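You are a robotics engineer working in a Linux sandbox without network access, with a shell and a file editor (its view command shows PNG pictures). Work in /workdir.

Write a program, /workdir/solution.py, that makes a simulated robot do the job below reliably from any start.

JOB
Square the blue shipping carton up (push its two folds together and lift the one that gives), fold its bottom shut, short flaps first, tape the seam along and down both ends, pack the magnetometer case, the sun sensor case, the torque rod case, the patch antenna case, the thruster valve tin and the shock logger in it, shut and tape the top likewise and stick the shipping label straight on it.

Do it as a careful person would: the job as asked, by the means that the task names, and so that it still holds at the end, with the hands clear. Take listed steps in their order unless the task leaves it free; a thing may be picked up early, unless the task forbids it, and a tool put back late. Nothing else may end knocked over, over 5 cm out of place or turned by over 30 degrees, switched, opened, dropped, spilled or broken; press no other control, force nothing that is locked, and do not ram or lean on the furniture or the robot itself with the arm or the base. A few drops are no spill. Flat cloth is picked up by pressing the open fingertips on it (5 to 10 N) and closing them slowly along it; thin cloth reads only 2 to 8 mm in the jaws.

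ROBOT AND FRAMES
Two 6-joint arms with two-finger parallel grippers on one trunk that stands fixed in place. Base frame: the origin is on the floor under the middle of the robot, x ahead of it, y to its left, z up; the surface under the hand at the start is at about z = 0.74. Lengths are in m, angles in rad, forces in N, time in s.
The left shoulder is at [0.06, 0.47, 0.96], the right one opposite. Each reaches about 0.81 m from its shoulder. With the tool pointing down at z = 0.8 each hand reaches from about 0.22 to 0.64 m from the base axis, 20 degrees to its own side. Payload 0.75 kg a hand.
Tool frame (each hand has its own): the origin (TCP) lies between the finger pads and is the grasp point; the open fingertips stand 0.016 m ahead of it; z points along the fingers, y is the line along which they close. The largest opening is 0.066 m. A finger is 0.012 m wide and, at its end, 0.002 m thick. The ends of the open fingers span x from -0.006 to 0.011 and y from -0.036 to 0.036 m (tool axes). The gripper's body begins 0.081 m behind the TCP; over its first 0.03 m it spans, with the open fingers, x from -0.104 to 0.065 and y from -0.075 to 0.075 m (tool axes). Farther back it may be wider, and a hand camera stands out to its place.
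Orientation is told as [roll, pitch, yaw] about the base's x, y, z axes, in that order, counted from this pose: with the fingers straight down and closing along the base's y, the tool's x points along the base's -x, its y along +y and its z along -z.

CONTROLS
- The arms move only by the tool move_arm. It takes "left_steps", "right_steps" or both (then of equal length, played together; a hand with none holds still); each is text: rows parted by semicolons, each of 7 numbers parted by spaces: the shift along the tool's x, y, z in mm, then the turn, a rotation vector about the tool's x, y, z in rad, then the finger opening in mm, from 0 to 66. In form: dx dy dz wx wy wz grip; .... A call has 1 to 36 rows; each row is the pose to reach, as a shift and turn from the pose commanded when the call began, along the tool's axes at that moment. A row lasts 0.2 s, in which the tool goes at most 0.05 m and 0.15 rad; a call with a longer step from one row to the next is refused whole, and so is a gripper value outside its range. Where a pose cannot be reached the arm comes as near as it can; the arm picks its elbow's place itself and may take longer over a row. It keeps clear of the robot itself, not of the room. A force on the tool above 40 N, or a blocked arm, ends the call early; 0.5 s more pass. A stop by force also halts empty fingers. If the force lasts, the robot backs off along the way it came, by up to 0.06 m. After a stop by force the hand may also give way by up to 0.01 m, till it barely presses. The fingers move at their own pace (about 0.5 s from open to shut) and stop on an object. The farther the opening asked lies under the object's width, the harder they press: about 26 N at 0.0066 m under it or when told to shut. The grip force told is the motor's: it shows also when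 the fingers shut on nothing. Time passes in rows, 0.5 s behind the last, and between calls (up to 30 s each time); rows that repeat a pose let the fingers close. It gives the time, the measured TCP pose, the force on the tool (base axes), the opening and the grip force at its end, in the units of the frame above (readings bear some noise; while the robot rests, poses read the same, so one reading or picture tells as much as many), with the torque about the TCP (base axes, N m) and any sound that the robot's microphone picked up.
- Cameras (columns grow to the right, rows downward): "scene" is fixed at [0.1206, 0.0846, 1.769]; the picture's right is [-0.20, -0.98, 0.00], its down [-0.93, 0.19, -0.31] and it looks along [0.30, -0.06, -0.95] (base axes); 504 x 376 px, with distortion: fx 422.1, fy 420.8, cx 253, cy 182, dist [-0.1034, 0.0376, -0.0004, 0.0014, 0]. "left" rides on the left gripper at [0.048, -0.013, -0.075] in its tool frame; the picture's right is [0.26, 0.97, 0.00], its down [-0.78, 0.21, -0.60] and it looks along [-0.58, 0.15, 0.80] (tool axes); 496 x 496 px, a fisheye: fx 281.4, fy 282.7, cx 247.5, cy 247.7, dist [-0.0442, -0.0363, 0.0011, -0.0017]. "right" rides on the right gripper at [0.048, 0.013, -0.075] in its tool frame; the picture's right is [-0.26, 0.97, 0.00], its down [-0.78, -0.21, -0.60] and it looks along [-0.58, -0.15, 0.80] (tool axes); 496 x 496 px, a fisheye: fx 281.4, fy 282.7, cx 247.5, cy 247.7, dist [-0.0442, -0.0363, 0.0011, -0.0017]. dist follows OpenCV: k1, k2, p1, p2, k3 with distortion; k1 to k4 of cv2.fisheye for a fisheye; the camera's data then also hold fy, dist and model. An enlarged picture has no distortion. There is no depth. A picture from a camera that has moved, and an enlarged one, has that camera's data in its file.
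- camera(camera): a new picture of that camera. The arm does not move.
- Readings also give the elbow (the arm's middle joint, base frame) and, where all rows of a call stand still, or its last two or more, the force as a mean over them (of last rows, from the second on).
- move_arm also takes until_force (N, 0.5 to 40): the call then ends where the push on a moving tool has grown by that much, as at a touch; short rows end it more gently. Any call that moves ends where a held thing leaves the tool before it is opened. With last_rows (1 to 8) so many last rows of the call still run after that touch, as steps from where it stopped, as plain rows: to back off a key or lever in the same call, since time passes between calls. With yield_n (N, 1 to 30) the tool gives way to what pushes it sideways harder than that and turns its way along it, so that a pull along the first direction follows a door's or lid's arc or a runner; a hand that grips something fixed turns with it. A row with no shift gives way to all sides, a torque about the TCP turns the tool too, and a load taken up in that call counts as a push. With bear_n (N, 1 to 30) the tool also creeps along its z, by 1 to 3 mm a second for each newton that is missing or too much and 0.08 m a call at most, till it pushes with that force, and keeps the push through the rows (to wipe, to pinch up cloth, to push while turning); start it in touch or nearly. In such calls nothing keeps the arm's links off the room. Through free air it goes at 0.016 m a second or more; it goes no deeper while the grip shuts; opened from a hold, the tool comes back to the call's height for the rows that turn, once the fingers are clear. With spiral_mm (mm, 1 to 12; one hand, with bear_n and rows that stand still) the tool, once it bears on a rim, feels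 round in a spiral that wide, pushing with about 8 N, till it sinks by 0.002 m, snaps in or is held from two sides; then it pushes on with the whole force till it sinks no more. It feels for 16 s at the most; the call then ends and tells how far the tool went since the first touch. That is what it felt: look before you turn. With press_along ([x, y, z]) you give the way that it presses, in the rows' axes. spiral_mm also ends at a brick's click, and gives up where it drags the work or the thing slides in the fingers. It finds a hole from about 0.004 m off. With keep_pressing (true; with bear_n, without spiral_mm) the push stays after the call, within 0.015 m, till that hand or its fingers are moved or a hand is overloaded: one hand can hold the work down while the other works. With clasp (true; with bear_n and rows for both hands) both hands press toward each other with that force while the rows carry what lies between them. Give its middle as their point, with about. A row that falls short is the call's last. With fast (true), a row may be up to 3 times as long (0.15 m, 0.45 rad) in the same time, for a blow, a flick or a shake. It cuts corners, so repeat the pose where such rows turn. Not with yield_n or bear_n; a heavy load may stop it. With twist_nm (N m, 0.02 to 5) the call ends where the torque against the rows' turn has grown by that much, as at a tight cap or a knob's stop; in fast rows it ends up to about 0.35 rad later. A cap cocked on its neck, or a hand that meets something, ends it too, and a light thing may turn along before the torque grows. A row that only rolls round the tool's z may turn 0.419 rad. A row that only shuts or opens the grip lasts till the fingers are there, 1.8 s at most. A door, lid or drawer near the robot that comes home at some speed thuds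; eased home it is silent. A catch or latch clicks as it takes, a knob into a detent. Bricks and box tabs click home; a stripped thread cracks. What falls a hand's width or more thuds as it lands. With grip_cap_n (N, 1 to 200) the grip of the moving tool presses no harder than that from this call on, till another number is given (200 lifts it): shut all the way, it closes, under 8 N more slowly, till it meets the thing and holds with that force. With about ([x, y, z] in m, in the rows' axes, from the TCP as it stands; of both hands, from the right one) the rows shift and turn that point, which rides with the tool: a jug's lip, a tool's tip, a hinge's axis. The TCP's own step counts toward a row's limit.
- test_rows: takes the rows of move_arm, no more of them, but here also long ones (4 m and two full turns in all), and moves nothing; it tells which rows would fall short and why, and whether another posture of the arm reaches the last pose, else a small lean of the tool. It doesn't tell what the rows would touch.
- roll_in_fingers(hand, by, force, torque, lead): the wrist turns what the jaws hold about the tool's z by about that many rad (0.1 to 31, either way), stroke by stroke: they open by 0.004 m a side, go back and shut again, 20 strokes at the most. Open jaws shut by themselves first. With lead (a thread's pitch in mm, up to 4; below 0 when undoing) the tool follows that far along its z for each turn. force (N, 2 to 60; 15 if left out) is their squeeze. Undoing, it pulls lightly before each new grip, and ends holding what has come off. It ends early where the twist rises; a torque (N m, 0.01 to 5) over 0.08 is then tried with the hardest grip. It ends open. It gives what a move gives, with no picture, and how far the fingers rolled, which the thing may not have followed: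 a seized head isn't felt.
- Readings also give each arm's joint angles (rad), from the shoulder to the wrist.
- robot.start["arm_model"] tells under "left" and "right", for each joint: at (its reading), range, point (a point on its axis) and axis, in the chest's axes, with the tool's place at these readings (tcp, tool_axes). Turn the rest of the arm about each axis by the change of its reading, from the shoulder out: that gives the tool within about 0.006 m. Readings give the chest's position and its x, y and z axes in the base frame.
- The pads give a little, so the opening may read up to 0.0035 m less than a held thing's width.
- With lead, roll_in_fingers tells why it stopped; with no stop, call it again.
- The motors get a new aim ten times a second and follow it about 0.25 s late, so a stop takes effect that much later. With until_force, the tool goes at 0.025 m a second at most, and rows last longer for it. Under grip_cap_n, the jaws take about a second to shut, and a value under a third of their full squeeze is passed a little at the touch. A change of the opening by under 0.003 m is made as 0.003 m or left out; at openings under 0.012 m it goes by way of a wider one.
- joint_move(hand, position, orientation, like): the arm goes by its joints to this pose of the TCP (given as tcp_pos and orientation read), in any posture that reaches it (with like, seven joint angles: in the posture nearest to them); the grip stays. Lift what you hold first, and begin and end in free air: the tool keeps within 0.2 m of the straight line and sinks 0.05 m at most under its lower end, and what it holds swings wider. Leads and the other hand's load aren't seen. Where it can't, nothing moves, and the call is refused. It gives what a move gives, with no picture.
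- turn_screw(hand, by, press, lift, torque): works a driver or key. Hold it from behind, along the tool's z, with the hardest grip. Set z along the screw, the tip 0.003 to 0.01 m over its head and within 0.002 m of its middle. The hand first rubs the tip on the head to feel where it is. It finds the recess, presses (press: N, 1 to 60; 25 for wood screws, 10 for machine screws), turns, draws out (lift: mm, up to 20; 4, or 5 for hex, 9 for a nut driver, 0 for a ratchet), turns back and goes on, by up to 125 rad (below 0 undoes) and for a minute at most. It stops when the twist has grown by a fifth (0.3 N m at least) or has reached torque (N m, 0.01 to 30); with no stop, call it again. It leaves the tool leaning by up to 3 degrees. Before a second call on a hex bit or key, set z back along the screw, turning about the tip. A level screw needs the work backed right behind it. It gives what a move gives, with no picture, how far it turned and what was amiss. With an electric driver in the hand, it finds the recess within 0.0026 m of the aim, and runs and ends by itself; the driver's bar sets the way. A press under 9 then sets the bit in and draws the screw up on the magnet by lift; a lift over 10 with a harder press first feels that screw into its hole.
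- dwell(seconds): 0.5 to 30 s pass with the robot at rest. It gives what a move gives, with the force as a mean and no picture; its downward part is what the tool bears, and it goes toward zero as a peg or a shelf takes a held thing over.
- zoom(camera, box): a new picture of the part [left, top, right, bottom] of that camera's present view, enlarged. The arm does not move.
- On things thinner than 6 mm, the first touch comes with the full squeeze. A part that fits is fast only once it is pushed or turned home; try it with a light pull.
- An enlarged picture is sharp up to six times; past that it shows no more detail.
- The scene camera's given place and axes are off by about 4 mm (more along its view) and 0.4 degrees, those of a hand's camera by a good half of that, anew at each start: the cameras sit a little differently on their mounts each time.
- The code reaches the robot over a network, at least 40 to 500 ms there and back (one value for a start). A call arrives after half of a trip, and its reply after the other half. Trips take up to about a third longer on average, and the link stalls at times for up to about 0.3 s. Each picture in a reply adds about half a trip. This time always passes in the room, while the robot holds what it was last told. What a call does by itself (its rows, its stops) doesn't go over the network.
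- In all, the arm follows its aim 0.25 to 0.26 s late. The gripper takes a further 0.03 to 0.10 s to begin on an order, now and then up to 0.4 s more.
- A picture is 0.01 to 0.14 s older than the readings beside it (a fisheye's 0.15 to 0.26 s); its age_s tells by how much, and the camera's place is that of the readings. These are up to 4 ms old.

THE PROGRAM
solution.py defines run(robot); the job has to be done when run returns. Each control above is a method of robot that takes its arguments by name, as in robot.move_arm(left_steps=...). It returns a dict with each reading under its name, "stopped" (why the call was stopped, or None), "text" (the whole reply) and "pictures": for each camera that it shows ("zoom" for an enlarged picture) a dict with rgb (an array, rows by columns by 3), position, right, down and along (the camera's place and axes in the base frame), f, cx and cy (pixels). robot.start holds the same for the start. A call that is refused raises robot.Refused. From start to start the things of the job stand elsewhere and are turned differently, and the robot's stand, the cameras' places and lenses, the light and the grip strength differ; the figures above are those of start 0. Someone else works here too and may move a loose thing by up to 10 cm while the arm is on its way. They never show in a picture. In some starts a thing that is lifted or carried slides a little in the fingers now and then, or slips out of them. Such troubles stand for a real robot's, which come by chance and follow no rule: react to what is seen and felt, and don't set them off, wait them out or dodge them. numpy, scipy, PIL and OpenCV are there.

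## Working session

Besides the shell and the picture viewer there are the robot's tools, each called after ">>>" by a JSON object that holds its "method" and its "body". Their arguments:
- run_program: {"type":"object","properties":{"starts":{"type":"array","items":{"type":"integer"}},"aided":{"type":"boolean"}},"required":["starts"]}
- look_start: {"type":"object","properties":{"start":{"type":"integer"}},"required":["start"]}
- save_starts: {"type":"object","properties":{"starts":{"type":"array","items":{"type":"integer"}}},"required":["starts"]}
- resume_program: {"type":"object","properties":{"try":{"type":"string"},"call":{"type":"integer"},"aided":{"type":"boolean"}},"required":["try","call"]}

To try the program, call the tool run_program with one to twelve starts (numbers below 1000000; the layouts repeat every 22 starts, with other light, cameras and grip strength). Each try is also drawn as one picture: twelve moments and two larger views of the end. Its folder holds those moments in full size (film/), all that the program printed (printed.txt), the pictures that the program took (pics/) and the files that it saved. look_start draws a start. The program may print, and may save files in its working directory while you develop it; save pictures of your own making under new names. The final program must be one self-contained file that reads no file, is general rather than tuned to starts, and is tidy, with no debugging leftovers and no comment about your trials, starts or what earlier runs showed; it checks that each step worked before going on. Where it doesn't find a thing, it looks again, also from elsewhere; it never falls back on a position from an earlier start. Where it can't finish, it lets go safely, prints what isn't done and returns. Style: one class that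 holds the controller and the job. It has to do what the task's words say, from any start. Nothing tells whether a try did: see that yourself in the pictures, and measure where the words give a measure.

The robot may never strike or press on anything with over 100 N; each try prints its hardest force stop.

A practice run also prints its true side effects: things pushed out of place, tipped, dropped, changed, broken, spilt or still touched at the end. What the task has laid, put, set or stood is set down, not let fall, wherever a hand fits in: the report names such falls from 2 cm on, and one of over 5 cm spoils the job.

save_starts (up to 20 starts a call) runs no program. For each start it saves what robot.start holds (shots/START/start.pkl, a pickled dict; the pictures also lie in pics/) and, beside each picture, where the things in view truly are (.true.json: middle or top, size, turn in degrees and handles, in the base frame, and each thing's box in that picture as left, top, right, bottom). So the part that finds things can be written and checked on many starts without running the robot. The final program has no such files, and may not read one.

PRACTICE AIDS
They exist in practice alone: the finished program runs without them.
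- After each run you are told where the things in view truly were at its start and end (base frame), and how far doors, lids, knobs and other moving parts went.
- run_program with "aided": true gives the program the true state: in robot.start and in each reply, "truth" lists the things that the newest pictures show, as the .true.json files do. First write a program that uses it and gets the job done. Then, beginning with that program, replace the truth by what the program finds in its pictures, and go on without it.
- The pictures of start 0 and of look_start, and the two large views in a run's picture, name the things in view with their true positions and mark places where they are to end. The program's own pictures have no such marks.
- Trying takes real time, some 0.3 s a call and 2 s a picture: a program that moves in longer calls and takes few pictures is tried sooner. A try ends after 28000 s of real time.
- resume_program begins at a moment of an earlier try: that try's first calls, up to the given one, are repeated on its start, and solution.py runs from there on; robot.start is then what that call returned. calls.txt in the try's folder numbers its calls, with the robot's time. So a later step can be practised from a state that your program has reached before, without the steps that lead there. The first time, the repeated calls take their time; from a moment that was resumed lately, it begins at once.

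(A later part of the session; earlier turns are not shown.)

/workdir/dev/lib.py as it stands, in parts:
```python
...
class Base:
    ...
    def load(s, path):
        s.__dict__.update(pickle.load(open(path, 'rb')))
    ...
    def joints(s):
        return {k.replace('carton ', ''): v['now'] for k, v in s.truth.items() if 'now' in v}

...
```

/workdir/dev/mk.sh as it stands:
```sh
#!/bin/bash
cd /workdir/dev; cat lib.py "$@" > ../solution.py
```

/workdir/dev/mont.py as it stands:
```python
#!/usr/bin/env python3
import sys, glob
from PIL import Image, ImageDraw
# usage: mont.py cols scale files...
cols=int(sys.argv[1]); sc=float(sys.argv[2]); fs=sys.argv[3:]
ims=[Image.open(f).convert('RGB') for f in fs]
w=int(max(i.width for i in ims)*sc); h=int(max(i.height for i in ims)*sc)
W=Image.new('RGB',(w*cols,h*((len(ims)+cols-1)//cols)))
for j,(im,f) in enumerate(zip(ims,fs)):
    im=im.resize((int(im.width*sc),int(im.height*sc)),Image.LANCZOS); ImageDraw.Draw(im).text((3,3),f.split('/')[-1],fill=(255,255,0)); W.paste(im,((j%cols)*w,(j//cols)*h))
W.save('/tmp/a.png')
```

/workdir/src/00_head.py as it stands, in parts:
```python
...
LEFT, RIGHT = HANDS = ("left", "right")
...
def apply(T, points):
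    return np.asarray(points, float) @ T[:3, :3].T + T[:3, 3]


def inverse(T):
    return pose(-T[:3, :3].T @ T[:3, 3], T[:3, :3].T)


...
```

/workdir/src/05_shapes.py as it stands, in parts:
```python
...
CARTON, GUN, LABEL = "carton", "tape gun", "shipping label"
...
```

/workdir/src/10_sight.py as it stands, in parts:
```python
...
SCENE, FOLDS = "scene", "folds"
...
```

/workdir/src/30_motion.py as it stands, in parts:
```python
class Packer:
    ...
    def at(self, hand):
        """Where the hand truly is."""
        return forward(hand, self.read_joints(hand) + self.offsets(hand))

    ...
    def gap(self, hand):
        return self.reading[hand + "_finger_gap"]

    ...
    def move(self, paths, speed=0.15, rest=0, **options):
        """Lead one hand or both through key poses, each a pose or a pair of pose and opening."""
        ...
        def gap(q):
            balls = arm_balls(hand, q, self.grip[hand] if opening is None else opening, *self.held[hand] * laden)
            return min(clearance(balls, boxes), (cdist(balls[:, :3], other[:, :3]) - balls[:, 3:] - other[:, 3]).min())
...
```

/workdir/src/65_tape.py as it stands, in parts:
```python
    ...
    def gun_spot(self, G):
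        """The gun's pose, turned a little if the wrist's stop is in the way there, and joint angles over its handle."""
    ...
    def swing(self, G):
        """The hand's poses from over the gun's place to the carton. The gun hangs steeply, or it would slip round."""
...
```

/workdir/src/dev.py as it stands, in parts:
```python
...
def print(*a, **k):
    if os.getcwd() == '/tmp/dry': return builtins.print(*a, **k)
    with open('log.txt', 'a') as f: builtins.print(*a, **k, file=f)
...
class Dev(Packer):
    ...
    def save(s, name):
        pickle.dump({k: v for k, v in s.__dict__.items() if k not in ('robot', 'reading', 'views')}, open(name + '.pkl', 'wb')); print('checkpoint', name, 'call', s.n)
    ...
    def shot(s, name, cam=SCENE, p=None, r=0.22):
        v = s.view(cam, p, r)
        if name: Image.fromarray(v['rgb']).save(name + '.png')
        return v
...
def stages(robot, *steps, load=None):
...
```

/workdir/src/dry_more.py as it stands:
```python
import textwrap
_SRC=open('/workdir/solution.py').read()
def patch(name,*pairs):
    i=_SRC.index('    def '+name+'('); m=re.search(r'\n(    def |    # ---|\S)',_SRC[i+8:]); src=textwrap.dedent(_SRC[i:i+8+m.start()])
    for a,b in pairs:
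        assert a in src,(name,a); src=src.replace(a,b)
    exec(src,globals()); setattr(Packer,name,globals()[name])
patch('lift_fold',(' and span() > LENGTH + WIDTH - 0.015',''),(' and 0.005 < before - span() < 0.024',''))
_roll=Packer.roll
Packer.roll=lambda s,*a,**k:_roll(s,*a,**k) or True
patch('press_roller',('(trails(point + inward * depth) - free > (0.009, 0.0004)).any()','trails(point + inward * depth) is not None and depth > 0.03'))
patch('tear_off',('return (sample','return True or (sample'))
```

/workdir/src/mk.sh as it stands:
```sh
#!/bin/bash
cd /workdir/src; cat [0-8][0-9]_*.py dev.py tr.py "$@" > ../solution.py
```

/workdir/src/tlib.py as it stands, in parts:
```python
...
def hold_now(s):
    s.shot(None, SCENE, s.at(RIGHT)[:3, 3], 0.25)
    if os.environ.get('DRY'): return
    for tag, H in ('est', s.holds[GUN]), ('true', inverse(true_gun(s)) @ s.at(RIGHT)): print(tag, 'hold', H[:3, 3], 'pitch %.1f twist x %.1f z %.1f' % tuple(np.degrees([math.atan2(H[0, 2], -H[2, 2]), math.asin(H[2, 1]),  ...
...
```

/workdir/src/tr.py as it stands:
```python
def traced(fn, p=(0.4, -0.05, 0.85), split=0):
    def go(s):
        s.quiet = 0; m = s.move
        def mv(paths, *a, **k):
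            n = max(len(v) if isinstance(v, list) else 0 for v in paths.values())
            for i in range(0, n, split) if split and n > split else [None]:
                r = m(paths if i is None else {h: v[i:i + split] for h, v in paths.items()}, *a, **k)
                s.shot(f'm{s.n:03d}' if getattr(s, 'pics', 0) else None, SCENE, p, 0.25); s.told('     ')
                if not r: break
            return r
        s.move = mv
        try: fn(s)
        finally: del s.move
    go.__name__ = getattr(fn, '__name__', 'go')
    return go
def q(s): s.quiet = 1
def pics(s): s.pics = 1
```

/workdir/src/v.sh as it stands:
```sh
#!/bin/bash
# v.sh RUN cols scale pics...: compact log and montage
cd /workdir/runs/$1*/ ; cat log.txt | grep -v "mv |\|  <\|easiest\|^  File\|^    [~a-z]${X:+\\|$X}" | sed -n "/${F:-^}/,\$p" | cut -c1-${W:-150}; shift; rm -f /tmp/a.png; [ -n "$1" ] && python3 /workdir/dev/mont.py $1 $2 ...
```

```bash
cd /workdir/src; X=truth ./v.sh 094 3 0.7 c.png d.png e.png
```

```text
from /workdir/runs/082_start0/gu2.pkl
== gl
== watch
== lay_tape
[-155  -42  -48] [-159    1  -46] lean -47 roll 0 yaw -0 g21.6 | true [-155    6  -53] lean -46 roll -1 yaw -1 []
  [188] fit tape right 0.80 [ 0.594 -0.247  0.94 ] 147.9  [-0.1  0.4 -0.5  1.2  1.6  2.1]
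[-149  -42  -48] [-152    2  -45] lean -47 roll 0 yaw -0 g21.6 | true [-152    1  -50] lean -46 roll 1 yaw 1 []
[-135  -42  -48] [-138    1  -47] lean -47 roll 0 yaw -0 g21.6 | true [-139    0  -51] lean -46 roll 1 yaw 1 []
[-132  -42  -48] [-137    2  -47] lean -47 roll 0 yaw -0 g21.6 | true [-138    1  -51] lean -46 roll 1 yaw 1 []
[-129  -42  -48] [-136    1  -47] lean -47 roll -0 yaw 0 g21.6 | true [-138    2  -53] lean -45 roll -0 yaw -0 []
[-126  -42  -48] [-136    2  -47] lean -46 roll -0 yaw 0 g21.6 | true [-138    2  -54] lean -45 roll 0 yaw 0 []
[-123  -42  -48] [-135    2  -48] lean -46 roll -0 yaw 0 g21.8 | true [-137    1  -55] lean -44 roll 0 yaw 1 []
[-120  -42  -48] [-134    2  -48] lean -46 roll -1 yaw 0 g21.8 | true [-138    2  -58] lean -43 roll -0 yaw 0 []
[-116    2  -48] [-130    4   -8] lean -45 roll -0 yaw -0 g22.1 | true [-138    3  -22] lean -41 roll 0 yaw 0 ['rip']
[-108   34  -12] [-110    0   35] lean -12 roll 0 yaw 0 g21.8 | true [-119   -1   30] lean -9 roll 0 yaw 0 ['rip', 'rip']
[-108   34   -5] [-110   -1   36] lean -5 roll -0 yaw -0 g21.6 | true [-118   -2   33] lean -3 roll -0 yaw 0 []
  [211] fit tape right 0.79 [ 0.494 -0.181  1.099] 148.9  [-0.1  0.4 -0.5  1.2  1.7  2.1]
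[-108   28   -5] [-110   -2   30] lean -5 roll -0 yaw 0 g21.6 | true [-115  -11   30] lean -4 roll -1 yaw 7 []
[-108   14   -5] [-111   -2   15] lean -5 roll -0 yaw 0 g21.6 | true [-115    0   15] lean -4 roll -0 yaw -2 []
[-108   11   -5] [-111   -2   13] lean -5 roll -0 yaw 0 g21.6 | true [-116   -4   13] lean -4 roll -1 yaw -0 []
[-108    8   -5] [-110   -3   13] lean -5 roll -1 yaw 0 g21.6 | true [-114   -7   13] lean -4 roll -1 yaw 3 []
[-108    5   -5] [-110   -3   13] lean -5 roll -1 yaw 0 g21.6 | true [-115   -4   12] lean -4 roll -1 yaw -0 []
[-108    2   -5] [-110   -4   12] lean -5 roll -1 yaw 0 g21.6 | true [-116   -3   12] lean -4 roll -1 yaw -0 []
[-108   -1   -5] [-110   -5   12] lean -5 roll -2 yaw 1 g21.6 | true [-114  -10   12] lean -4 roll -2 yaw 4 []
[-30  -7   0] [-32  -6  11] lean 0 roll -2 yaw 0 g21.6 | true [-36 -10  13] lean 0 roll -2 yaw 3 ['rip', 'rip', 'rip', 'rip']
[157  28  50] [163   2  25] lean 49 roll -0 yaw 0 g21.6 | true [160  -1  29] lean 47 roll 0 yaw 2 ['rip', 'rip', 'rip', 'rip', 'rip', 'rip', 'rip']
[155  -5  82] [158   2 -11] lean 81 roll -0 yaw 0 g21.6 | true [156   0  -8] lean 79 roll -1 yaw 3 []
  [237] fit tape right 0.72 [0.097 0.055 0.988] -32.6  [-0.1  0.4 -0.5  1.1  1.8  2.1]
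[149  -5  82] [151   3 -11] lean 81 roll 0 yaw 0 g21.6 | true [146  -5  -2] lean 80 roll -1 yaw 2 []
[135  -5  82] [140   2 -12] lean 80 roll -0 yaw 0 g21.6 | true [137  -4  -6] lean 79 roll -1 yaw 2 []
[132  -5  82] [139   2 -12] lean 80 roll -0 yaw -0 g21.8 | true [136  -6  -6] lean 79 roll -1 yaw 1 ['rip']
[129  -5  82] [138   1 -11] lean 80 roll -1 yaw -1 g21.8 | true [137  -5  -8] lean 78 roll -1 yaw 1 []
[126  -5  82] [138   1 -11] lean 80 roll -1 yaw -1 g21.8 | true [136  -4 -10] lean 77 roll -1 yaw 1 []
[122 -48  82] [134   0 -54] lean 80 roll -1 yaw -1 g22.1 | true [137  -8 -57] lean 76 roll -1 yaw -0 ['rip']
[155 -48  50] [160   1 -50] lean 49 roll -0 yaw 0 g22.4 | true [168 -12 -52] lean 44 roll -1 yaw -0 []
[160  70  40] [164   2  69] lean 39 roll 0 yaw 0 g22.4 | true [169 -10  69] lean 34 roll -1 yaw -0 ['snap']
[-165   45  -10] [-168    2   46] lean -9 roll 0 yaw -0 g21.8 | true [-172    6   44] lean -10 roll -0 yaw 0 []
  [260] fit carton scene 0.93 [ 0.347 -0.087  0.876] 149.4 [92. 90. 90. 90. 89.] 
== unwatch
== >ta2
checkpoint ta2 call 261
== put_gun_back
[262] t=530 STOP stopped in row 32 (right hand): the held thing left the tool; the commanded pose is now the measured | l [0.149 0.609 1.042] e[-2 -2 
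  [265] fit tape right 0.13 [ 0.36  -0.488  0.983] -171.7  [-0.2  0.4 -0.5  1.2  1.7  2.1]
[270] t=558 STOP stopped in row 12 (right hand): the force on the tool passed its limit at 63 N (the readings are fro | l [0.149 0.609 1.041] e[-2 -2 
== >pb
checkpoint pb call 273
== <lambda>
== walls
== top
[283] t=595 end | l [0.152 0.611 1.043] e[2 0 0] F[ 2  0 -2] g40.0 | r [ 0.15  -0.611  1.041] e[-1  1 -2] F[ 1 -1  1] g40.0
```

View /tmp/a.png

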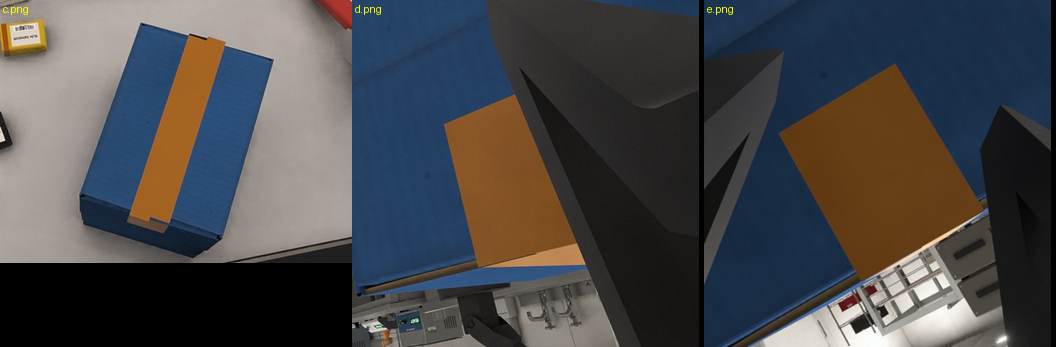

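```bash
cd /workdir/runs/094_start0; ls . film | head -60; tail -28 calls.txt | cut -c1-170; grep -n "STOP" log.txt | cut -c1-420; sed -n '/== put_gun_back/,$p' log.txt | cut -c1-200
```

```text
.:
c.png
calls.txt
d.png
e.png
f0188_tape.png
f0211_tape.png
f0237_tape.png
f0260_carton.png
f0265_tape.png
film
film.png
log.txt
pb.pkl
pics
printed.txt
solution.py
ta2.pkl

film:
00_371s.png
01_391s.png
02_418s.png
03_418s.png
04_444s.png
05_475s.png
06_502s.png
07_530s.png
08_558s.png
09_558s.png
10_588s.png
11_596s.png
256 510.7 s move_arm
257 518.7 s move_arm
258 521.0 s move_arm
259 521.2 s zoom
260 521.5 s zoom
261 522.0 s zoom
262 529.6 s move_arm
263 530.5 s joint_move
264 531.7 s dwell
265 531.9 s zoom
266 540.2 s move_arm
267 548.1 s move_arm
268 553.7 s move_arm
269 555.0 s move_arm
270 558.0 s move_arm
271 558.9 s joint_move
272 560.6 s move_arm
273 562.0 s move_arm
274 565.7 s move_arm
275 571.5 s move_arm
276 572.7 s dwell
277 572.9 s zoom
278 579.2 s move_arm
279 586.7 s move_arm
280 587.9 s dwell
281 588.1 s zoom
282 595.4 s move_arm
283 595.6 s zoom
91:[262] t=530 STOP stopped in row 32 (right hand): the held thing left the tool; the commanded pose is now the measured | l [0.149 0.609 1.042] e[-2 -2 -1] F[-1  0  0] g40.0 | r [ 0.382 -0.471  1.017] e[-66 -68  69] F[1 0 1] g0.0/21
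95:[270] t=558 STOP stopped in row 12 (right hand): the force on the tool passed its limit at 63 N (the readings are fro | l [0.149 0.609 1.041] e[-2 -2 -2] F[0 0 0] g40.0 | r [ 0.38  -0.438  0.846] e[10  3 95] F[-4  0 -1] g0.0/20
== put_gun_back
[262] t=530 STOP stopped in row 32 (right hand): the held thing left the tool; the commanded pose is now the measured | l [0.149 0.609 1.042] e[-2 -2 -1] F[-1  0  0] g40.0 | r [ 0.382 -0.471  1.017] e
[263] t=530 mv | l [0.149 0.609 1.042] e[-2 -2 -1] F[-1  0  1] g40.0 | r [ 0.383 -0.47   1.018] e[1 0 2] F[-1  1 -3] g0.0/21
  [265] fit tape right 0.13 [ 0.36  -0.488  0.983] -171.7  [-0.2  0.4 -0.5  1.2  1.7  2.1]
[268] t=554 mv | l [0.149 0.609 1.041] e[-2 -2 -2] F[-1  0  0] g40.0 | r [ 0.416 -0.419  0.899] e[4 0 5] F[6 2 0] g0.0/21
[270] t=558 STOP stopped in row 12 (right hand): the force on the tool passed its limit at 63 N (the readings are fro | l [0.149 0.609 1.041] e[-2 -2 -2] F[0 0 0] g40.0 | r [ 0.38  -0.438  0.846] e[10
[271] t=559 mv | l [0.149 0.609 1.041] e[-2 -2 -2] F[0 1 0] g40.0 | r [ 0.38  -0.438  0.846] e[0 0 0] F[ 0  0 -1] g0.0/20
[273] t=562 mv | l [0.149 0.609 1.041] e[-2 -2 -2] F[ 0 -1  0] g40.0 | r [ 0.385 -0.434  0.936] e[1 1 0] F[-1  0 -3] g40.0
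 truth ([0.31, -0.164, 0.876], -31.0, 90) lw=92 ltf=-0 lbf=91 bbf=90 fbf=90 bw=88 ftf=1 btf=-0 rw=92 rbf=90 rtf=0 gun [0.443, -0.43, 0.789] -165.0 90
== >pb
checkpoint pb call 273
== <lambda>
  easiest reach the tape gun T {'r': (0.53, [0.1, 0.2, 2.1, -0.0, 1.0, 2.8])}
  easiest swing the tape gun [[0.38, -0.47, 1.01], 72, 1] {'r': (0.53, [0.2, 0.4, 1.4, -0.1, 1.7, 2.9])}
 truth ([0.31, -0.164, 0.876], -31.0, 90) lw=92 ltf=-0 lbf=91 bbf=90 fbf=90 bw=88 ftf=1 btf=-0 rw=92 rbf=90 rtf=0 gun [0.443, -0.43, 0.789] -165.0 90
== walls
 truth ([0.31, -0.164, 0.876], -31.0, 90) lw=92 ltf=-0 lbf=91 bbf=90 fbf=90 bw=88 ftf=1 btf=-0 rw=92 rbf=90 rtf=0 gun [0.443, -0.43, 0.789] -165.0 90
== top
 truth ([0.31, -0.164, 0.876], -31.0, 90) lw=92 ltf=-0 lbf=91 bbf=90 fbf=90 bw=88 ftf=1 btf=-0 rw=92 rbf=90 rtf=0 gun [0.443, -0.43, 0.789] -165.0 90
[283] t=595 end | l [0.152 0.611 1.043] e[2 0 0] F[ 2  0 -2] g40.0 | r [ 0.15  -0.611  1.041] e[-1  1 -2] F[ 1 -1  1] g40.0
```

View /workdir/runs/094_start0/film.png

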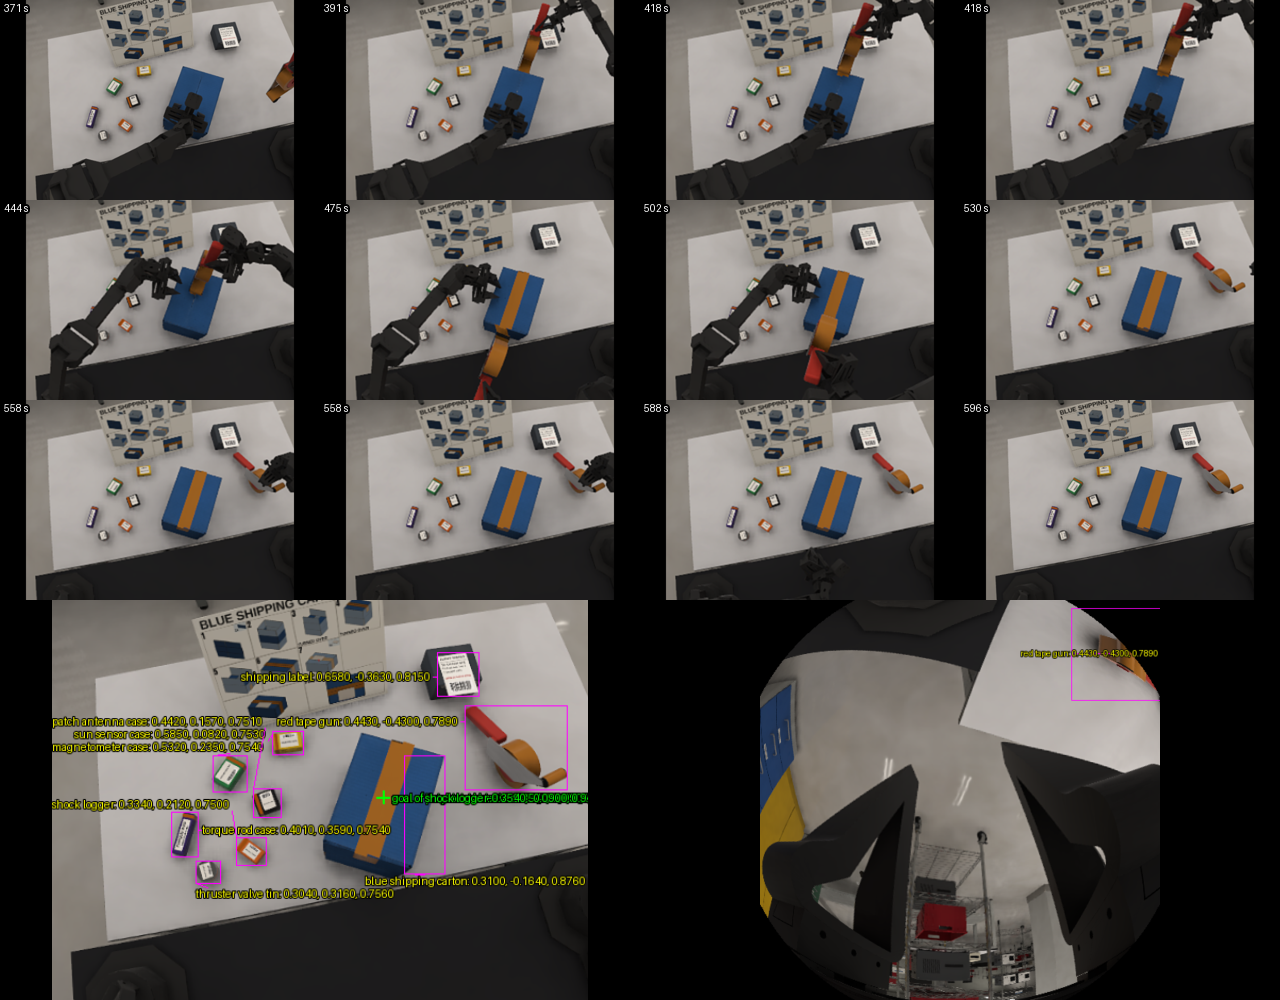

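```bash
cd /workdir/runs/094_start0; cat printed.txt | head; python3 - <<'E'
import json,pickle
for t in json.load(open('/workdir/shots/0/pics/000_scene.true.json'))['things']:
    if 'gun' in t['name']: print(t)
print(pickle.load(open('/workdir/dev/layouts.pkl','rb'))[0])
E
grep -n "gun \[" log.txt | cut -c1-30,120-220 | tail -8; ls pics | tail -12; python3 /workdir/dev/mont.py 3 1.0 /workdir/start0/pics/000_scene.png film/07_530s.png f0265_tape.png
```

```text
{'carton': (0.391, -0.018, -96.0), 'magnetometer case': (0.532, 0.235, -41.0), 'sun sensor case': (0.585, 0.082, 87.0), 'torque rod case': (0.401, 0.359, -23.0), 'patch antenna case': (0.442, 0.157, 100.0), 'thruster valve tin': (0.304, 0.316, 8.0), 'shock logger': (0.334, 0.212, 44.0), 'shipping label': (0.658, -0.363, -92.0), 'tape gun': (np.float64(0.42008293151287857), np.float64(-0.41155807843688685), 26.0), 'edge': np.float64(0.20200000000000007), 'foot': (np.float64(0.6580000000000001), np.float64(0.03200000000000047), 0.08726646259971647)}
80:  easiest swing the tape gu
85: truth ([0.31, -0.164, 0.87n [0.557, -0.22, 1.103] 145.0 91
87: truth ([0.31, -0.164, 0.87n [0.557, -0.22, 1.103] 145.0 91
98: truth ([0.31, -0.164, 0.87n [0.443, -0.43, 0.789] -165.0 90
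103:  easiest swing the tape g
104: truth ([0.31, -0.164, 0.8un [0.443, -0.43, 0.789] -165.0 90
106: truth ([0.31, -0.164, 0.8un [0.443, -0.43, 0.789] -165.0 90
108: truth ([0.31, -0.164, 0.8un [0.443, -0.43, 0.789] -165.0 90
310_zoom.json
310_zoom.png
311_zoom.json
311_zoom.png
316_zoom.json
316_zoom.png
329_zoom.json
329_zoom.png
334_zoom.json
334_zoom.png
336_zoom.json
336_zoom.png
```

View /tmp/a.png

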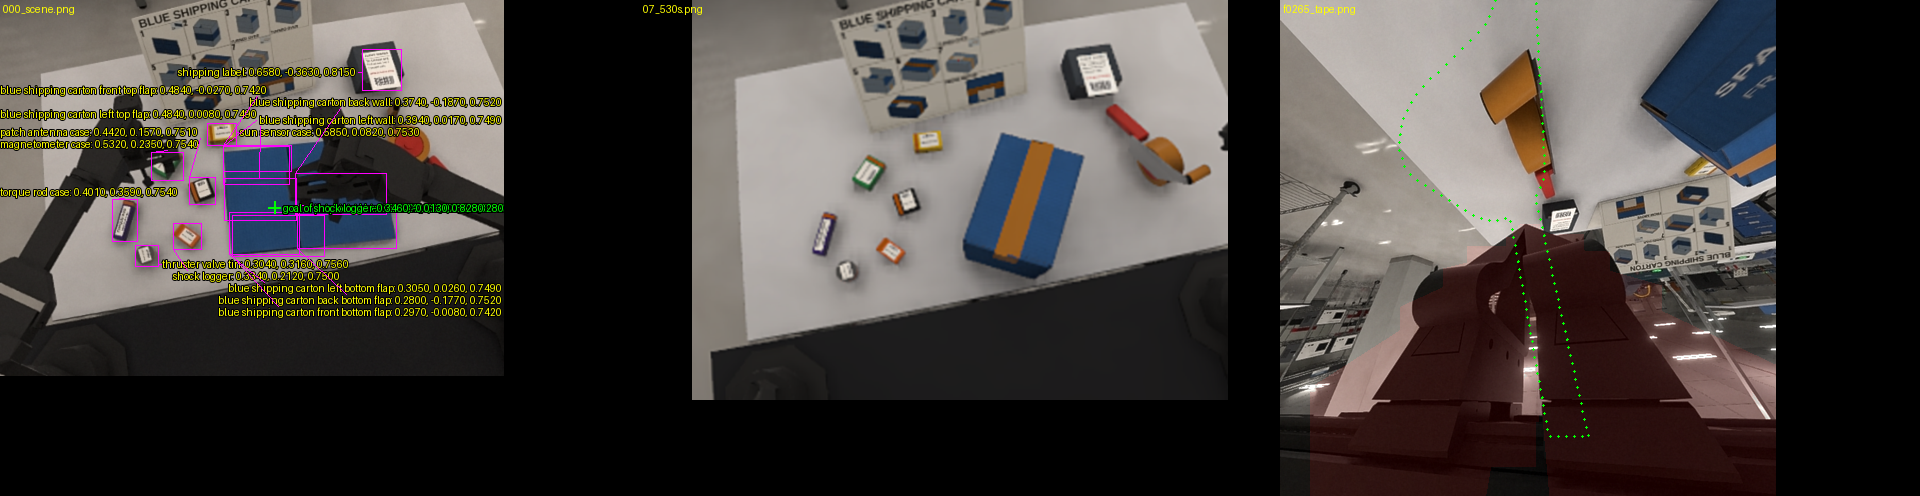

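```bash
cd /workdir/src; cat > t4.py <<'E'
def gl(s): s.gunlog = 1
def sw(s):
    G = s.gun_spot(s.gun_place)[0]; hold_now(s)
    for T in s.swing(G)[-2::-1]:
        ok = s.move({RIGHT: T}, 0.1); s.shot(None, SCENE, s.at(RIGHT)[:3, 3], 0.3); g = s.truth[GUN]
        print(np.round(apply(inverse(s.at(RIGHT)), [g['centre'], g['handles'][0]]) * 1000).astype(int).tolist(), 'g%.1f' % (s.gap(RIGHT) * 1000), s.reading['right_grip_force'], np.round(s.joints[RIGHT], 2))
        if not ok: break
def run(robot): stages(robot, gl, sw, load='ta2')
E
./mk.sh tlib.py t4.py
```

```text
(no output)
```

>>> {"method": "resume_program", "body": {"try": "094_start0", "call": 261, "aided": true}}

```text
start 0: the program crashed; ended at 522 s after 0 calls; force stops 0; side effects: ship gun is still touched; ship gun does not stay where it was left; ship carton does not stay where it was left; picture: runs/095_start0/film.png
truly, at the start (base frame, m): blue shipping carton middle [0.391, -0.018, 0.742], turned -96.0 degrees; magnetometer case middle [0.532, 0.235, 0.754], turned -41.0 degrees; blue shipping carton inside top [0.346, -0.013, 0.828], turned -96.0 degrees; sun sensor case middle [0.585, 0.082, 0.753], turned 87.0 degrees; torque rod case middle [0.401, 0.359, 0.754], turned -23.0 degrees; patch antenna case middle [0.442, 0.157, 0.751], turned 100.0 degrees; thruster valve tin middle [0.304, 0.316, 0.756], turned 8.0 degrees; shock logger middle [0.334, 0.212, 0.75], turned 44.0 degrees; shipping label middle [0.658, -0.363, 0.815], turned -92.0 degrees; blue shipping carton left wall middle [0.394, 0.017, 0.749], turned to 2.0 degrees (shut 90.0, open 0.0); blue shipping carton left top flap middle [0.484, 0.008, 0.749], turned to 0.0 degrees (shut 90.0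, open 0.0); blue shipping carton left bottom flap middle [0.305, 0.026, 0.749], turned to 0.0 degrees (shut 90.0, open 0.0); blue shipping carton back bottom flap middle [0.28, -0.177, 0.752], turned to 0.0 degrees (shut 90.0, open 0.0); blue shipping carton front bottom flap middle [0.297, -0.008, 0.742], turned to 0.0 degrees (shut 90.0, open 0.0); blue shipping carton back wall middle [0.374, -0.187, 0.752], turned to 178.0 degrees (shut 90.0, open 0.0); blue shipping carton front top flap middle [0.484, -0.027, 0.742], turned to 0.0 degrees (shut 90.0, open 0.0)
truly, at the end (base frame, m): blue shipping carton middle [0.488, -0.267, 0.883], turned -46.0 degrees; magnetometer case middle [0.532, 0.235, 0.754], turned -41.0 degrees; blue shipping carton inside top [0.552, -0.209, 0.928], turned -46.0 degrees; sun sensor case middle [0.585, 0.082, 0.753], turned 87.0 degrees; torque rod case middle [0.401, 0.359, 0.754], turned -23.0 degrees; patch antenna case middle [0.442, 0.157, 0.751], turned 100.0 degrees; thruster valve tin middle [0.304, 0.316, 0.756], turned 8.0 degrees; shock logger middle [0.334, 0.212, 0.75], turned 44.0 degrees; shipping label middle [0.658, -0.363, 0.815], turned -92.0 degrees; red tape gun middle [0.542, -0.189, 1.109], turned 121.0 degrees; blue shipping carton front bottom flap middle [0.514, -0.248, 0.962], turned to 48.8 degrees (shut 90.0, open 0.0); blue shipping carton back bottom flap middle [0.597, -0.177, 0.961], turned to 50.0 degrees (shut 90.0, open 0.0); blue shipping carton left bottom flap middle [0.499, -0.156, 0.934], turned to 91.2 degrees (shut 90.0, open 0.0); blue shipping carton right bottom flap middle [0.61, -0.266, 0.925], turned to 90.4 degrees (shut 90.0, open 0.0); blue shipping carton left wall middle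 [0.468, -0.121, 0.891], turned to 87.7 degrees (shut 90.0, open 0.0); blue shipping carton back wall middle [0.617, -0.151, 0.883], turned to 92.3 degrees (shut 90.0, open 0.0)
truly, parts that move: blue shipping carton left wall turns from 90 (shut) to 0 (open) degrees: 2 at the start, 2 to 92.1 on the way, 87.7 at the end; blue shipping carton left top flap turns from 90 (shut) to 0 (open) degrees: 0 at the start, 0 to 0 on the way, -0 at the end; blue shipping carton left bottom flap turns from 90 (shut) to 0 (open) degrees: 0 at the start, 0 to 91.4 on the way, 91.2 at the end; blue shipping carton back bottom flap turns from 90 (shut) to 0 (open) degrees: 0 at the start, 0 to 90.3 on the way, 50 at the end; blue shipping carton front bottom flap turns from 90 (shut) to 0 (open) degrees: 0 at the start, 0 to 90.3 on the way, 48.8 at the end; blue shipping carton back wall turns from 90 (shut) to 0 (open) degrees: 178 at the start, 87.9 to 178 on the way, 92.3 at the end; blue shipping carton front top flap turns from 90 (shut) to 0 (open) degrees: 0 at the start, 0 to 0 on the way, 0 at the end; blue shipping carton right bottom flap turns from 90 (shut) to 0 (open) degrees: 90.6 at the start, 90.4 to 90.6 on the way, 90.4 at the end
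no checkpoint
```

```bash
cd /workdir/src; X=truth ./v.sh 095
```

```text
cat: log.txt: No such file or directory
```

```bash
cd /workdir/runs/095_start0; ls . film; diff <(head -261 calls.txt) <(head -261 ../094_start0/calls.txt) | head -20; python3 - <<'E'
from PIL import Image
im=Image.open('film.png'); print(im.size); im.crop((0,0,1280,600)).save('/tmp/a.png')
E
```

```text
.:
calls.txt
film
film.png
pics
printed.txt
solution.py

film:
00_371s.png
01_391s.png
02_391s.png
03_418s.png
04_418s.png
05_444s.png
06_444s.png
07_475s.png
08_475s.png
09_502s.png
10_502s.png
11_522s.png
250,256c250,256
< 250 497.9 s move_arm
< 251 498.8 s move_arm
< 252 499.0 s zoom
< 253 502.4 s move_arm
< 254 502.6 s zoom
< 255 504.4 s move_arm
< 256 510.8 s move_arm
---
> 250 497.8 s move_arm
> 251 498.7 s move_arm
> 252 498.9 s zoom
> 253 502.3 s move_arm
> 254 502.5 s zoom
> 255 504.3 s move_arm
> 256 510.7 s move_arm
(1280, 1000)
```

View /tmp/a.png

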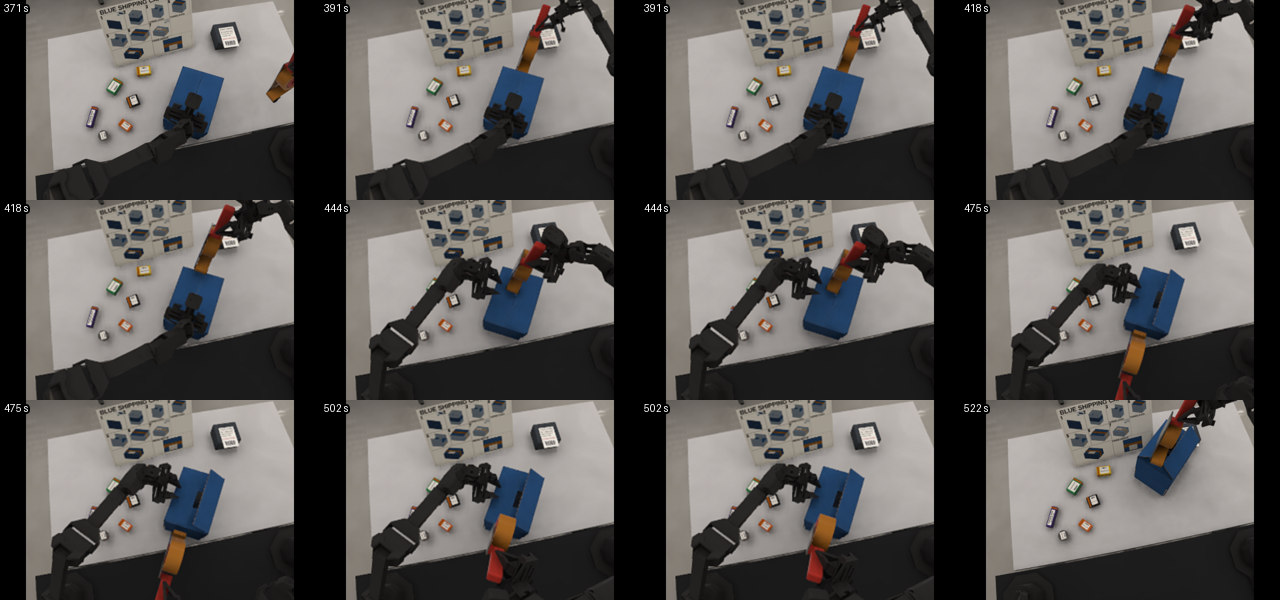

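```bash
cd /workdir/runs; python3 - <<'E'
from PIL import Image
fs=[('094_start0/film/01_391s.png','095_start0/film/01_391s.png'),('094_start0/film/02_418s.png','095_start0/film/03_418s.png'),('094_start0/film/04_444s.png','095_start0/film/05_444s.png'),('094_start0/film/05_475s.png','095_start0/film/07_475s.png')]
W=Image.new('RGB',(1440,800))
for i,p in enumerate(fs):
    for j,f in enumerate(p):
        im=Image.open(f); W.paste(im.crop((290,0,530,266) if i<3 else (230,130,470,396)).resize((360,400),Image.LANCZOS),(i*360,j*400))
W.save('/tmp/a.png')
E
sed -n 183,215p 094_start0/calls.txt | tr '\n' ';'
```

```text
183 376.4 s move_arm;184 384.3 s move_arm;185 385.2 s move_arm;186 385.4 s zoom;187 386.7 s dwell;188 386.9 s zoom;189 388.6 s move_arm;190 388.8 s zoom;191 391.4 s move_arm;192 391.6 s zoom;193 393.1 s move_arm;194 393.3 s zoom;195 394.7 s move_arm;196 394.9 s zoom;197 396.4 s move_arm;198 396.5 s zoom;199 398.0 s move_arm;200 398.2 s zoom;201 399.6 s move_arm;202 399.8 s zoom;203 403.4 s move_arm;204 403.6 s zoom;205 411.7 s move_arm;206 417.6 s move_arm;207 417.8 s zoom;208 420.0 s move_arm;209 420.2 s zoom;210 421.5 s dwell;211 421.7 s zoom;212 423.1 s move_arm;213 423.4 s zoom;214 425.0 s move_arm;215 425.2 s zoom;
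```

View /tmp/a.png

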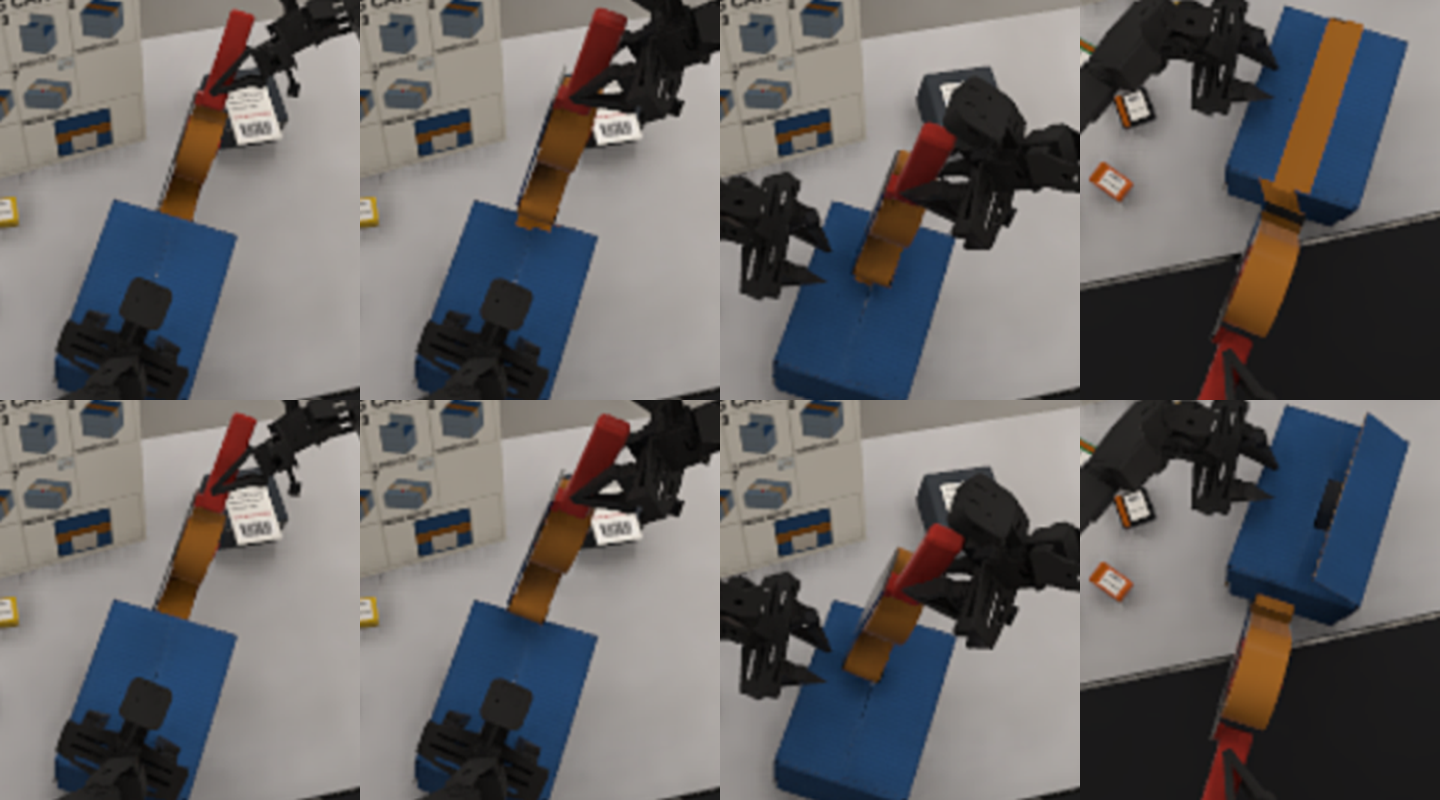

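```bash
cd /workdir/src; ./mk.sh y.py; python3 - <<'E'
import pickle
L=pickle.load(open('/workdir/dev/layouts.pkl','rb'))
for k in sorted(L):
    l=L[k]; f=lambda n:'(%.2f %5.2f %4.0f)'%l[n]
    print('%2d'%k,'C',f('carton'),'G',f('tape gun'),'L',f('shipping label'),'e%.2f'%l['edge'],'B(%.2f %5.2f %3.0f)'%(l['foot'][0],l['foot'][1],l['foot'][2]*57.3),' '.join('%.2f,%.2f'%l[n][:2] for n in ('magnetometer case','sun sensor case','torque rod case','patch antenna case','thruster valve tin','shock logger')))
E
for s in 2 11 14; do grep -B1 -A3 "NOTE" /tmp/dry/out$s.txt | cut -c1-150 | tail -4; tail -3 /tmp/dry/out$s.txt | cut -c1-150; done
```

```text
 0 C (0.39 -0.02  -96) G (0.42 -0.41   26) L (0.66 -0.36  -92) e0.20 B(0.66  0.03   5) 0.53,0.23 0.58,0.08 0.40,0.36 0.44,0.16 0.30,0.32 0.33,0.21
 1 C (0.40 -0.06  -87) G (0.44 -0.49   20) L (0.68 -0.47  -72) e0.19 B(0.65 -0.08  -2) 0.59,0.08 0.31,0.21 0.45,0.35 0.41,0.18 0.50,0.23 0.32,0.35
 2 C (0.42  0.07 -103) G (0.44 -0.34    5) L (0.70 -0.34  -66) e0.24 B(0.65 -0.02   0) 0.37,0.31 0.61,0.26 0.67,0.43 0.53,0.29 0.45,0.32 0.41,0.51
 3 C (0.41 -0.06  -90) G (0.50 -0.41    4) L (0.73 -0.40  -90) e0.30 B(0.71  0.00   0) 0.64,0.16 0.37,0.18 0.57,0.30 0.50,0.31 0.65,0.27 0.38,0.39
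 4 C (0.35  0.01  -77) G (0.48 -0.36   -8) L (0.73 -0.36  -74) e0.25 B(0.71  0.00   0) 0.45,0.35 0.29,0.36 0.65,0.19 0.43,0.25 0.58,0.30 0.37,0.47
 5 C (0.36  0.02  -89) G (0.47 -0.43  -14) L (0.73 -0.32  -91) e0.25 B(0.71  0.00   0) 0.48,0.21 0.45,0.36 0.59,0.18 0.49,0.46 0.39,0.24 0.35,0.34
 6 C (0.42  0.06  -85) G (0.46 -0.39   20) L (0.76 -0.32 -128) e0.25 B(0.69  0.07   0) 0.49,0.46 0.30,0.26 0.52,0.31 0.65,0.38 0.38,0.25 0.35,0.38
 7 C (0.38  0.07  -55) G (0.44 -0.35   26) L (0.67 -0.31 -101) e0.24 B(0.71  0.00   0) 0.31,0.27 0.55,0.36 0.55,0.22 0.64,0.18 0.35,0.48 0.29,0.36
 8 C (0.40 -0.04  -89) G (0.40 -0.46   22) L (0.68 -0.42 -109) e0.20 B(0.71  0.02   0) 0.55,0.17 0.29,0.32 0.38,0.16 0.48,0.29 0.37,0.38 0.28,0.19
 9 C (0.35 -0.08  -73) G (0.44 -0.47   12) L (0.69 -0.40 -109) e0.25 B(0.71 -0.07   0) 0.57,-0.04 0.44,0.15 0.39,0.32 0.53,0.33 0.59,0.19 0.43,0.23
10 C (0.35 -0.07  -84) G (0.45 -0.49   12) L (0.68 -0.49 -106) e0.25 B(0.71  0.00   0) 0.65,-0.11 0.37,0.16 0.55,0.07 0.47,0.32 0.65,0.14 0.54,0.19
11 C (0.36  0.02  -90) G (0.49 -0.34    0) L (0.75 -0.35  -60) e0.18 B(0.71  0.00   0) 0.54,0.26 0.30,0.27 0.59,0.07 0.32,0.37 0.58,0.16 0.41,0.26
12 C (0.42  0.06  -90) G (0.44 -0.37    2) L (0.69 -0.35  -90) e0.25 B(0.72  0.01   0) 0.66,0.28 0.51,0.26 0.60,0.08 0.41,0.41 0.54,0.41 0.29,0.42
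13 C (0.42 -0.14  -90) G (0.45 -0.58    4) L (0.69 -0.55  -90) e0.26 B(0.71 -0.19   0) 0.44,0.09 0.28,0.02 0.68,-0.18 0.60,-0.08 0.55,0.23 0.47,0.23
14 C (0.35  0.04  -75) G (0.43 -0.31   -4) L (0.73 -0.35  -64) e0.25 B(0.71  0.00   0) 0.56,0.06 0.38,0.26 0.48,0.34 0.61,0.17 0.63,0.35 0.37,0.36
15 C (0.41  0.02  -92) G (0.43 -0.39   -2) L (0.67 -0.36  -60) e0.25 B(0.72  0.02  -3) 0.41,0.21 0.32,0.28 0.59,0.13 0.43,0.30 0.58,0.31 0.39,0.39
16 C (0.42 -0.10  -82) G (0.44 -0.59    6) L (0.65 -0.51  -89) e0.26 B(0.72 -0.12   6) 0.43,0.31 0.38,0.14 0.48,0.12 0.62,-0.07 0.30,0.21 0.64,0.11
17 C (0.50 -0.07  -78) G (0.45 -0.49   33) L (0.68 -0.43  -72) e0.26 B(0.68 -0.08  -2) 0.48,0.40 0.30,0.10 0.50,0.19 0.37,0.24 0.57,0.30 0.38,0.40
18 C (0.39 -0.01  -91) G (0.50 -0.43   20) L (0.77 -0.40  -67) e0.25 B(0.77 -0.03   6) 0.47,0.16 0.51,0.27 0.60,0.14 0.33,0.39 0.62,0.33 0.38,0.21
19 C (0.42  0.06  -90) G (0.44 -0.38    2) L (0.69 -0.35  -90) e0.25 B(0.71  0.00   0) 0.60,0.33 0.32,0.26 0.62,0.22 0.44,0.40 0.58,0.42 0.42,0.29
NOTE [ 0.35 -0.16] 135 0.9
== fold_long_flaps
  easiest fold the long flaps 25 {'l': (0.99, [-0.8, 0.7, 1.0, -0.7, 1.1, 0.1])}
  easiest fold the long flaps 0 {'r': (0.98, [1.1, -0.6, 2.5, -0.3, 0.6, 2.0])}
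Failed: there is no room to reach the tape gun

dry end 2 258.90000000000003
NOTE [ 0.35 -0.16] 135 0.9
== fold_long_flaps
  easiest fold the long flaps 25 {'l': (0.99, [-0.8, 0.7, 1.0, -0.7, 1.1, 0.1])}
  easiest fold the long flaps 0 {'r': (0.98, [1.1, -0.6, 2.5, -0.3, 0.6, 2.0])}
Failed: there is no room to swing the tape gun

dry end 11 280.1000000000001
NOTE [ 0.325 -0.1  ] 145 0.86
== fold_long_flaps
  easiest fold the long flaps 25 {'l': (0.99, [-0.8, 0.3, 1.6, -0.8, 0.8, 0.1])}
  easiest fold the long flaps 0 {'r': (0.98, [1.1, -0.5, 2.4, -0.2, 0.6, 1.8])}
Failed: there is no room to swing the tape gun

dry end 14 320.7000000000002
```

```bash
cd /workdir/src; for s in 2 11 14; do WHYS=3 WHY=8 BACK=13 ./dry.py $s | grep why | cut -c1-230 | head -5; done; for s in 4; do WHYS=3 WHY=8 BACK=7 ./dry.py $s | tail -14 | cut -c1-200; done;  WHYS=1 WHY=8 BACK=15 ./dry.py 17 | tail -18 | cut -c1-230
```

```text
   why T right {'room': (0.07), 'reach': (0.07), 'bend': (0.66), 'gap': ((-0.015), 'carton', 1)} || {'room': 9, 'reach': 9, 'bend': 9, 'gap': (9, ''), 'lost': 0}
   why T right {'room': (0.12), 'reach': (0.072), 'bend': (0.66), 'gap': ((-0.011), 'carton', 1)} || {'room': 9, 'reach': 9, 'bend': 9, 'gap': (9, ''), 'lost': 0}
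   why T right {'room': (0.17), 'reach': (0.074), 'bend': (0.66), 'gap': ((-0.013), 'carton', 1)} || {'room': 9, 'reach': 9, 'bend': 9, 'gap': (9, ''), 'lost': 0}
   why T right {'room': (0.22), 'reach': (0.077), 'bend': (0.66), 'gap': ((-0.015), 'carton', 1)} || {'room': 9, 'reach': 9, 'bend': 9, 'gap': (9, ''), 'lost': 0}
   why T right {'room': (0.27), 'reach': (0.08), 'bend': (0.66), 'gap': ((-0.015), 'carton', 1)} || {'room': 9, 'reach': 9, 'bend': 9, 'gap': (9, ''), 'lost': 0}
   why [[0.38, -0.47, 1.01], 72, 1] right {'room': (0.13), 'reach': (0.031), 'bend': (1.86), 'gap': ((0.02), 'table', 0), 'lost': 1} || {'room': 9, 'reach': 9, 'bend': 9, 'gap': (9, ''), 'lost': 0}
   why [[0.38, -0.47, 1.01], 62, -1] right {'room': (0.13), 'reach': (0.031), 'bend': (1.86), 'gap': ((0.02), 'table', 0), 'lost': 1} || {'room': 9, 'reach': 9, 'bend': 9, 'gap': (9, ''), 'lost': 0}
   why [[0.33, -0.5, 1.01], 62, 1] right {'room': (0.13), 'reach': (0.031), 'bend': (1.86), 'gap': ((0.02), 'table', 0), 'lost': 1} || {'room': 9, 'reach': 9, 'bend': 9, 'gap': (9, ''), 'lost': 0}
   why [[0.4, -0.56, 1.01], 72, -1] right {'room': (0.13), 'reach': (0.031), 'bend': (1.86), 'gap': ((0.02), 'table', 0), 'lost': 1} || {'room': 9, 'reach': 9, 'bend': 9, 'gap': (9, ''), 'lost': 0}
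   why [[0.36, -0.45, 1.1], 72, 1] right {'room': (0.13), 'reach': (0.031), 'bend': (1.86), 'gap': ((0.02), 'table', 0), 'lost': 1} || {'room': 9, 'reach': 9, 'bend': 9, 'gap': (9, ''), 'lost': 0}
   why [[0.38, -0.47, 1.01], 72, 1] right {'room': (0.17), 'reach': (0.07), 'bend': (1.71), 'gap': ((0.02), 'table', 0), 'lost': 1} || {'room': 9, 'reach': 9, 'bend': 9, 'gap': (9, ''), 'lost': 0}
   why [[0.38, -0.47, 1.01], 62, -1] right {'room': (0.17), 'reach': (0.07), 'bend': (1.71), 'gap': ((0.02), 'table', 0), 'lost': 1} || {'room': 9, 'reach': 9, 'bend': 9, 'gap': (9, ''), 'lost': 0}
   why [[0.33, -0.5, 1.01], 62, 1] right {'room': (0.17), 'reach': (0.07), 'bend': (1.71), 'gap': ((0.02), 'table', 0), 'lost': 1} || {'room': 9, 'reach': 9, 'bend': 9, 'gap': (9, ''), 'lost': 0}
   why [[0.4, -0.56, 1.01], 72, -1] right {'room': (0.17), 'reach': (0.07), 'bend': (1.71), 'gap': ((0.02), 'table', 0), 'lost': 1} || {'room': 9, 'reach': 9, 'bend': 9, 'gap': (9, ''), 'lost': 0}
   why [[0.36, -0.45, 1.1], 72, 1] right {'room': (0.17), 'reach': (0.07), 'bend': (1.71), 'gap': ((0.02), 'table', 0), 'lost': 1} || {'room': 9, 'reach': 9, 'bend': 9, 'gap': (9, ''), 'lost': 0}
  easiest hold the carton T {'l': (0.97, [-0.4, 0.7, 1.9, 1.4, -1.5, -2.0])}
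  easiest hold the carton T {'r': (0.9, [0.2, 0.7, 2.0, -1.5, -1.6, 2.0])}
Traceback (most recent call last):
  File "<string>", line 1633, in stages
  File "<string>", line 1686, in up
  File "<string>", line 1185, in stand_up
  File "<string>", line 1165, in roll_over
  File "<string>", line 1260, in carry
  File "<string>", line 731, in park
  File "<string>", line 1665, in travel_dev
  File "<string>", line 718, in travel
Failed: there is no clear way for the right hand

dry end 4 599.1
  easiest fold the short flaps 0 {'l': (0.99, [-0.6, 0.4, 1.5, -0.8, 1.1, -0.1])}
  easiest fold the short flaps 0 {'r': (0.99, [0.2, -0.4, 2.5, 0.9, 0.9, -0.1])}
== diag
   why T left 
   why T left 
   why T left 
   why T left {'room': (0.37), 'reach': (0.028), 'bend': (0.09), 'gap': ((0.067), 'platfo', 0)} || {'room': (0.37), 'reach': (0.028), 'bend': (0.09), 'gap': ((0.067), 'platfo', 0)}
   why T left 
Traceback (most recent call last):
  File "<string>", line 1633, in stages
  File "<string>", line 1688, in diag
  File "<string>", line 1202, in slide_open
  File "<string>", line 1250, in carry
  File "<string>", line 978, in approach
  File "<string>", line 1238, in plan
Failed: there is no way to move the carton

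dry end 17 191.99999999999997
```

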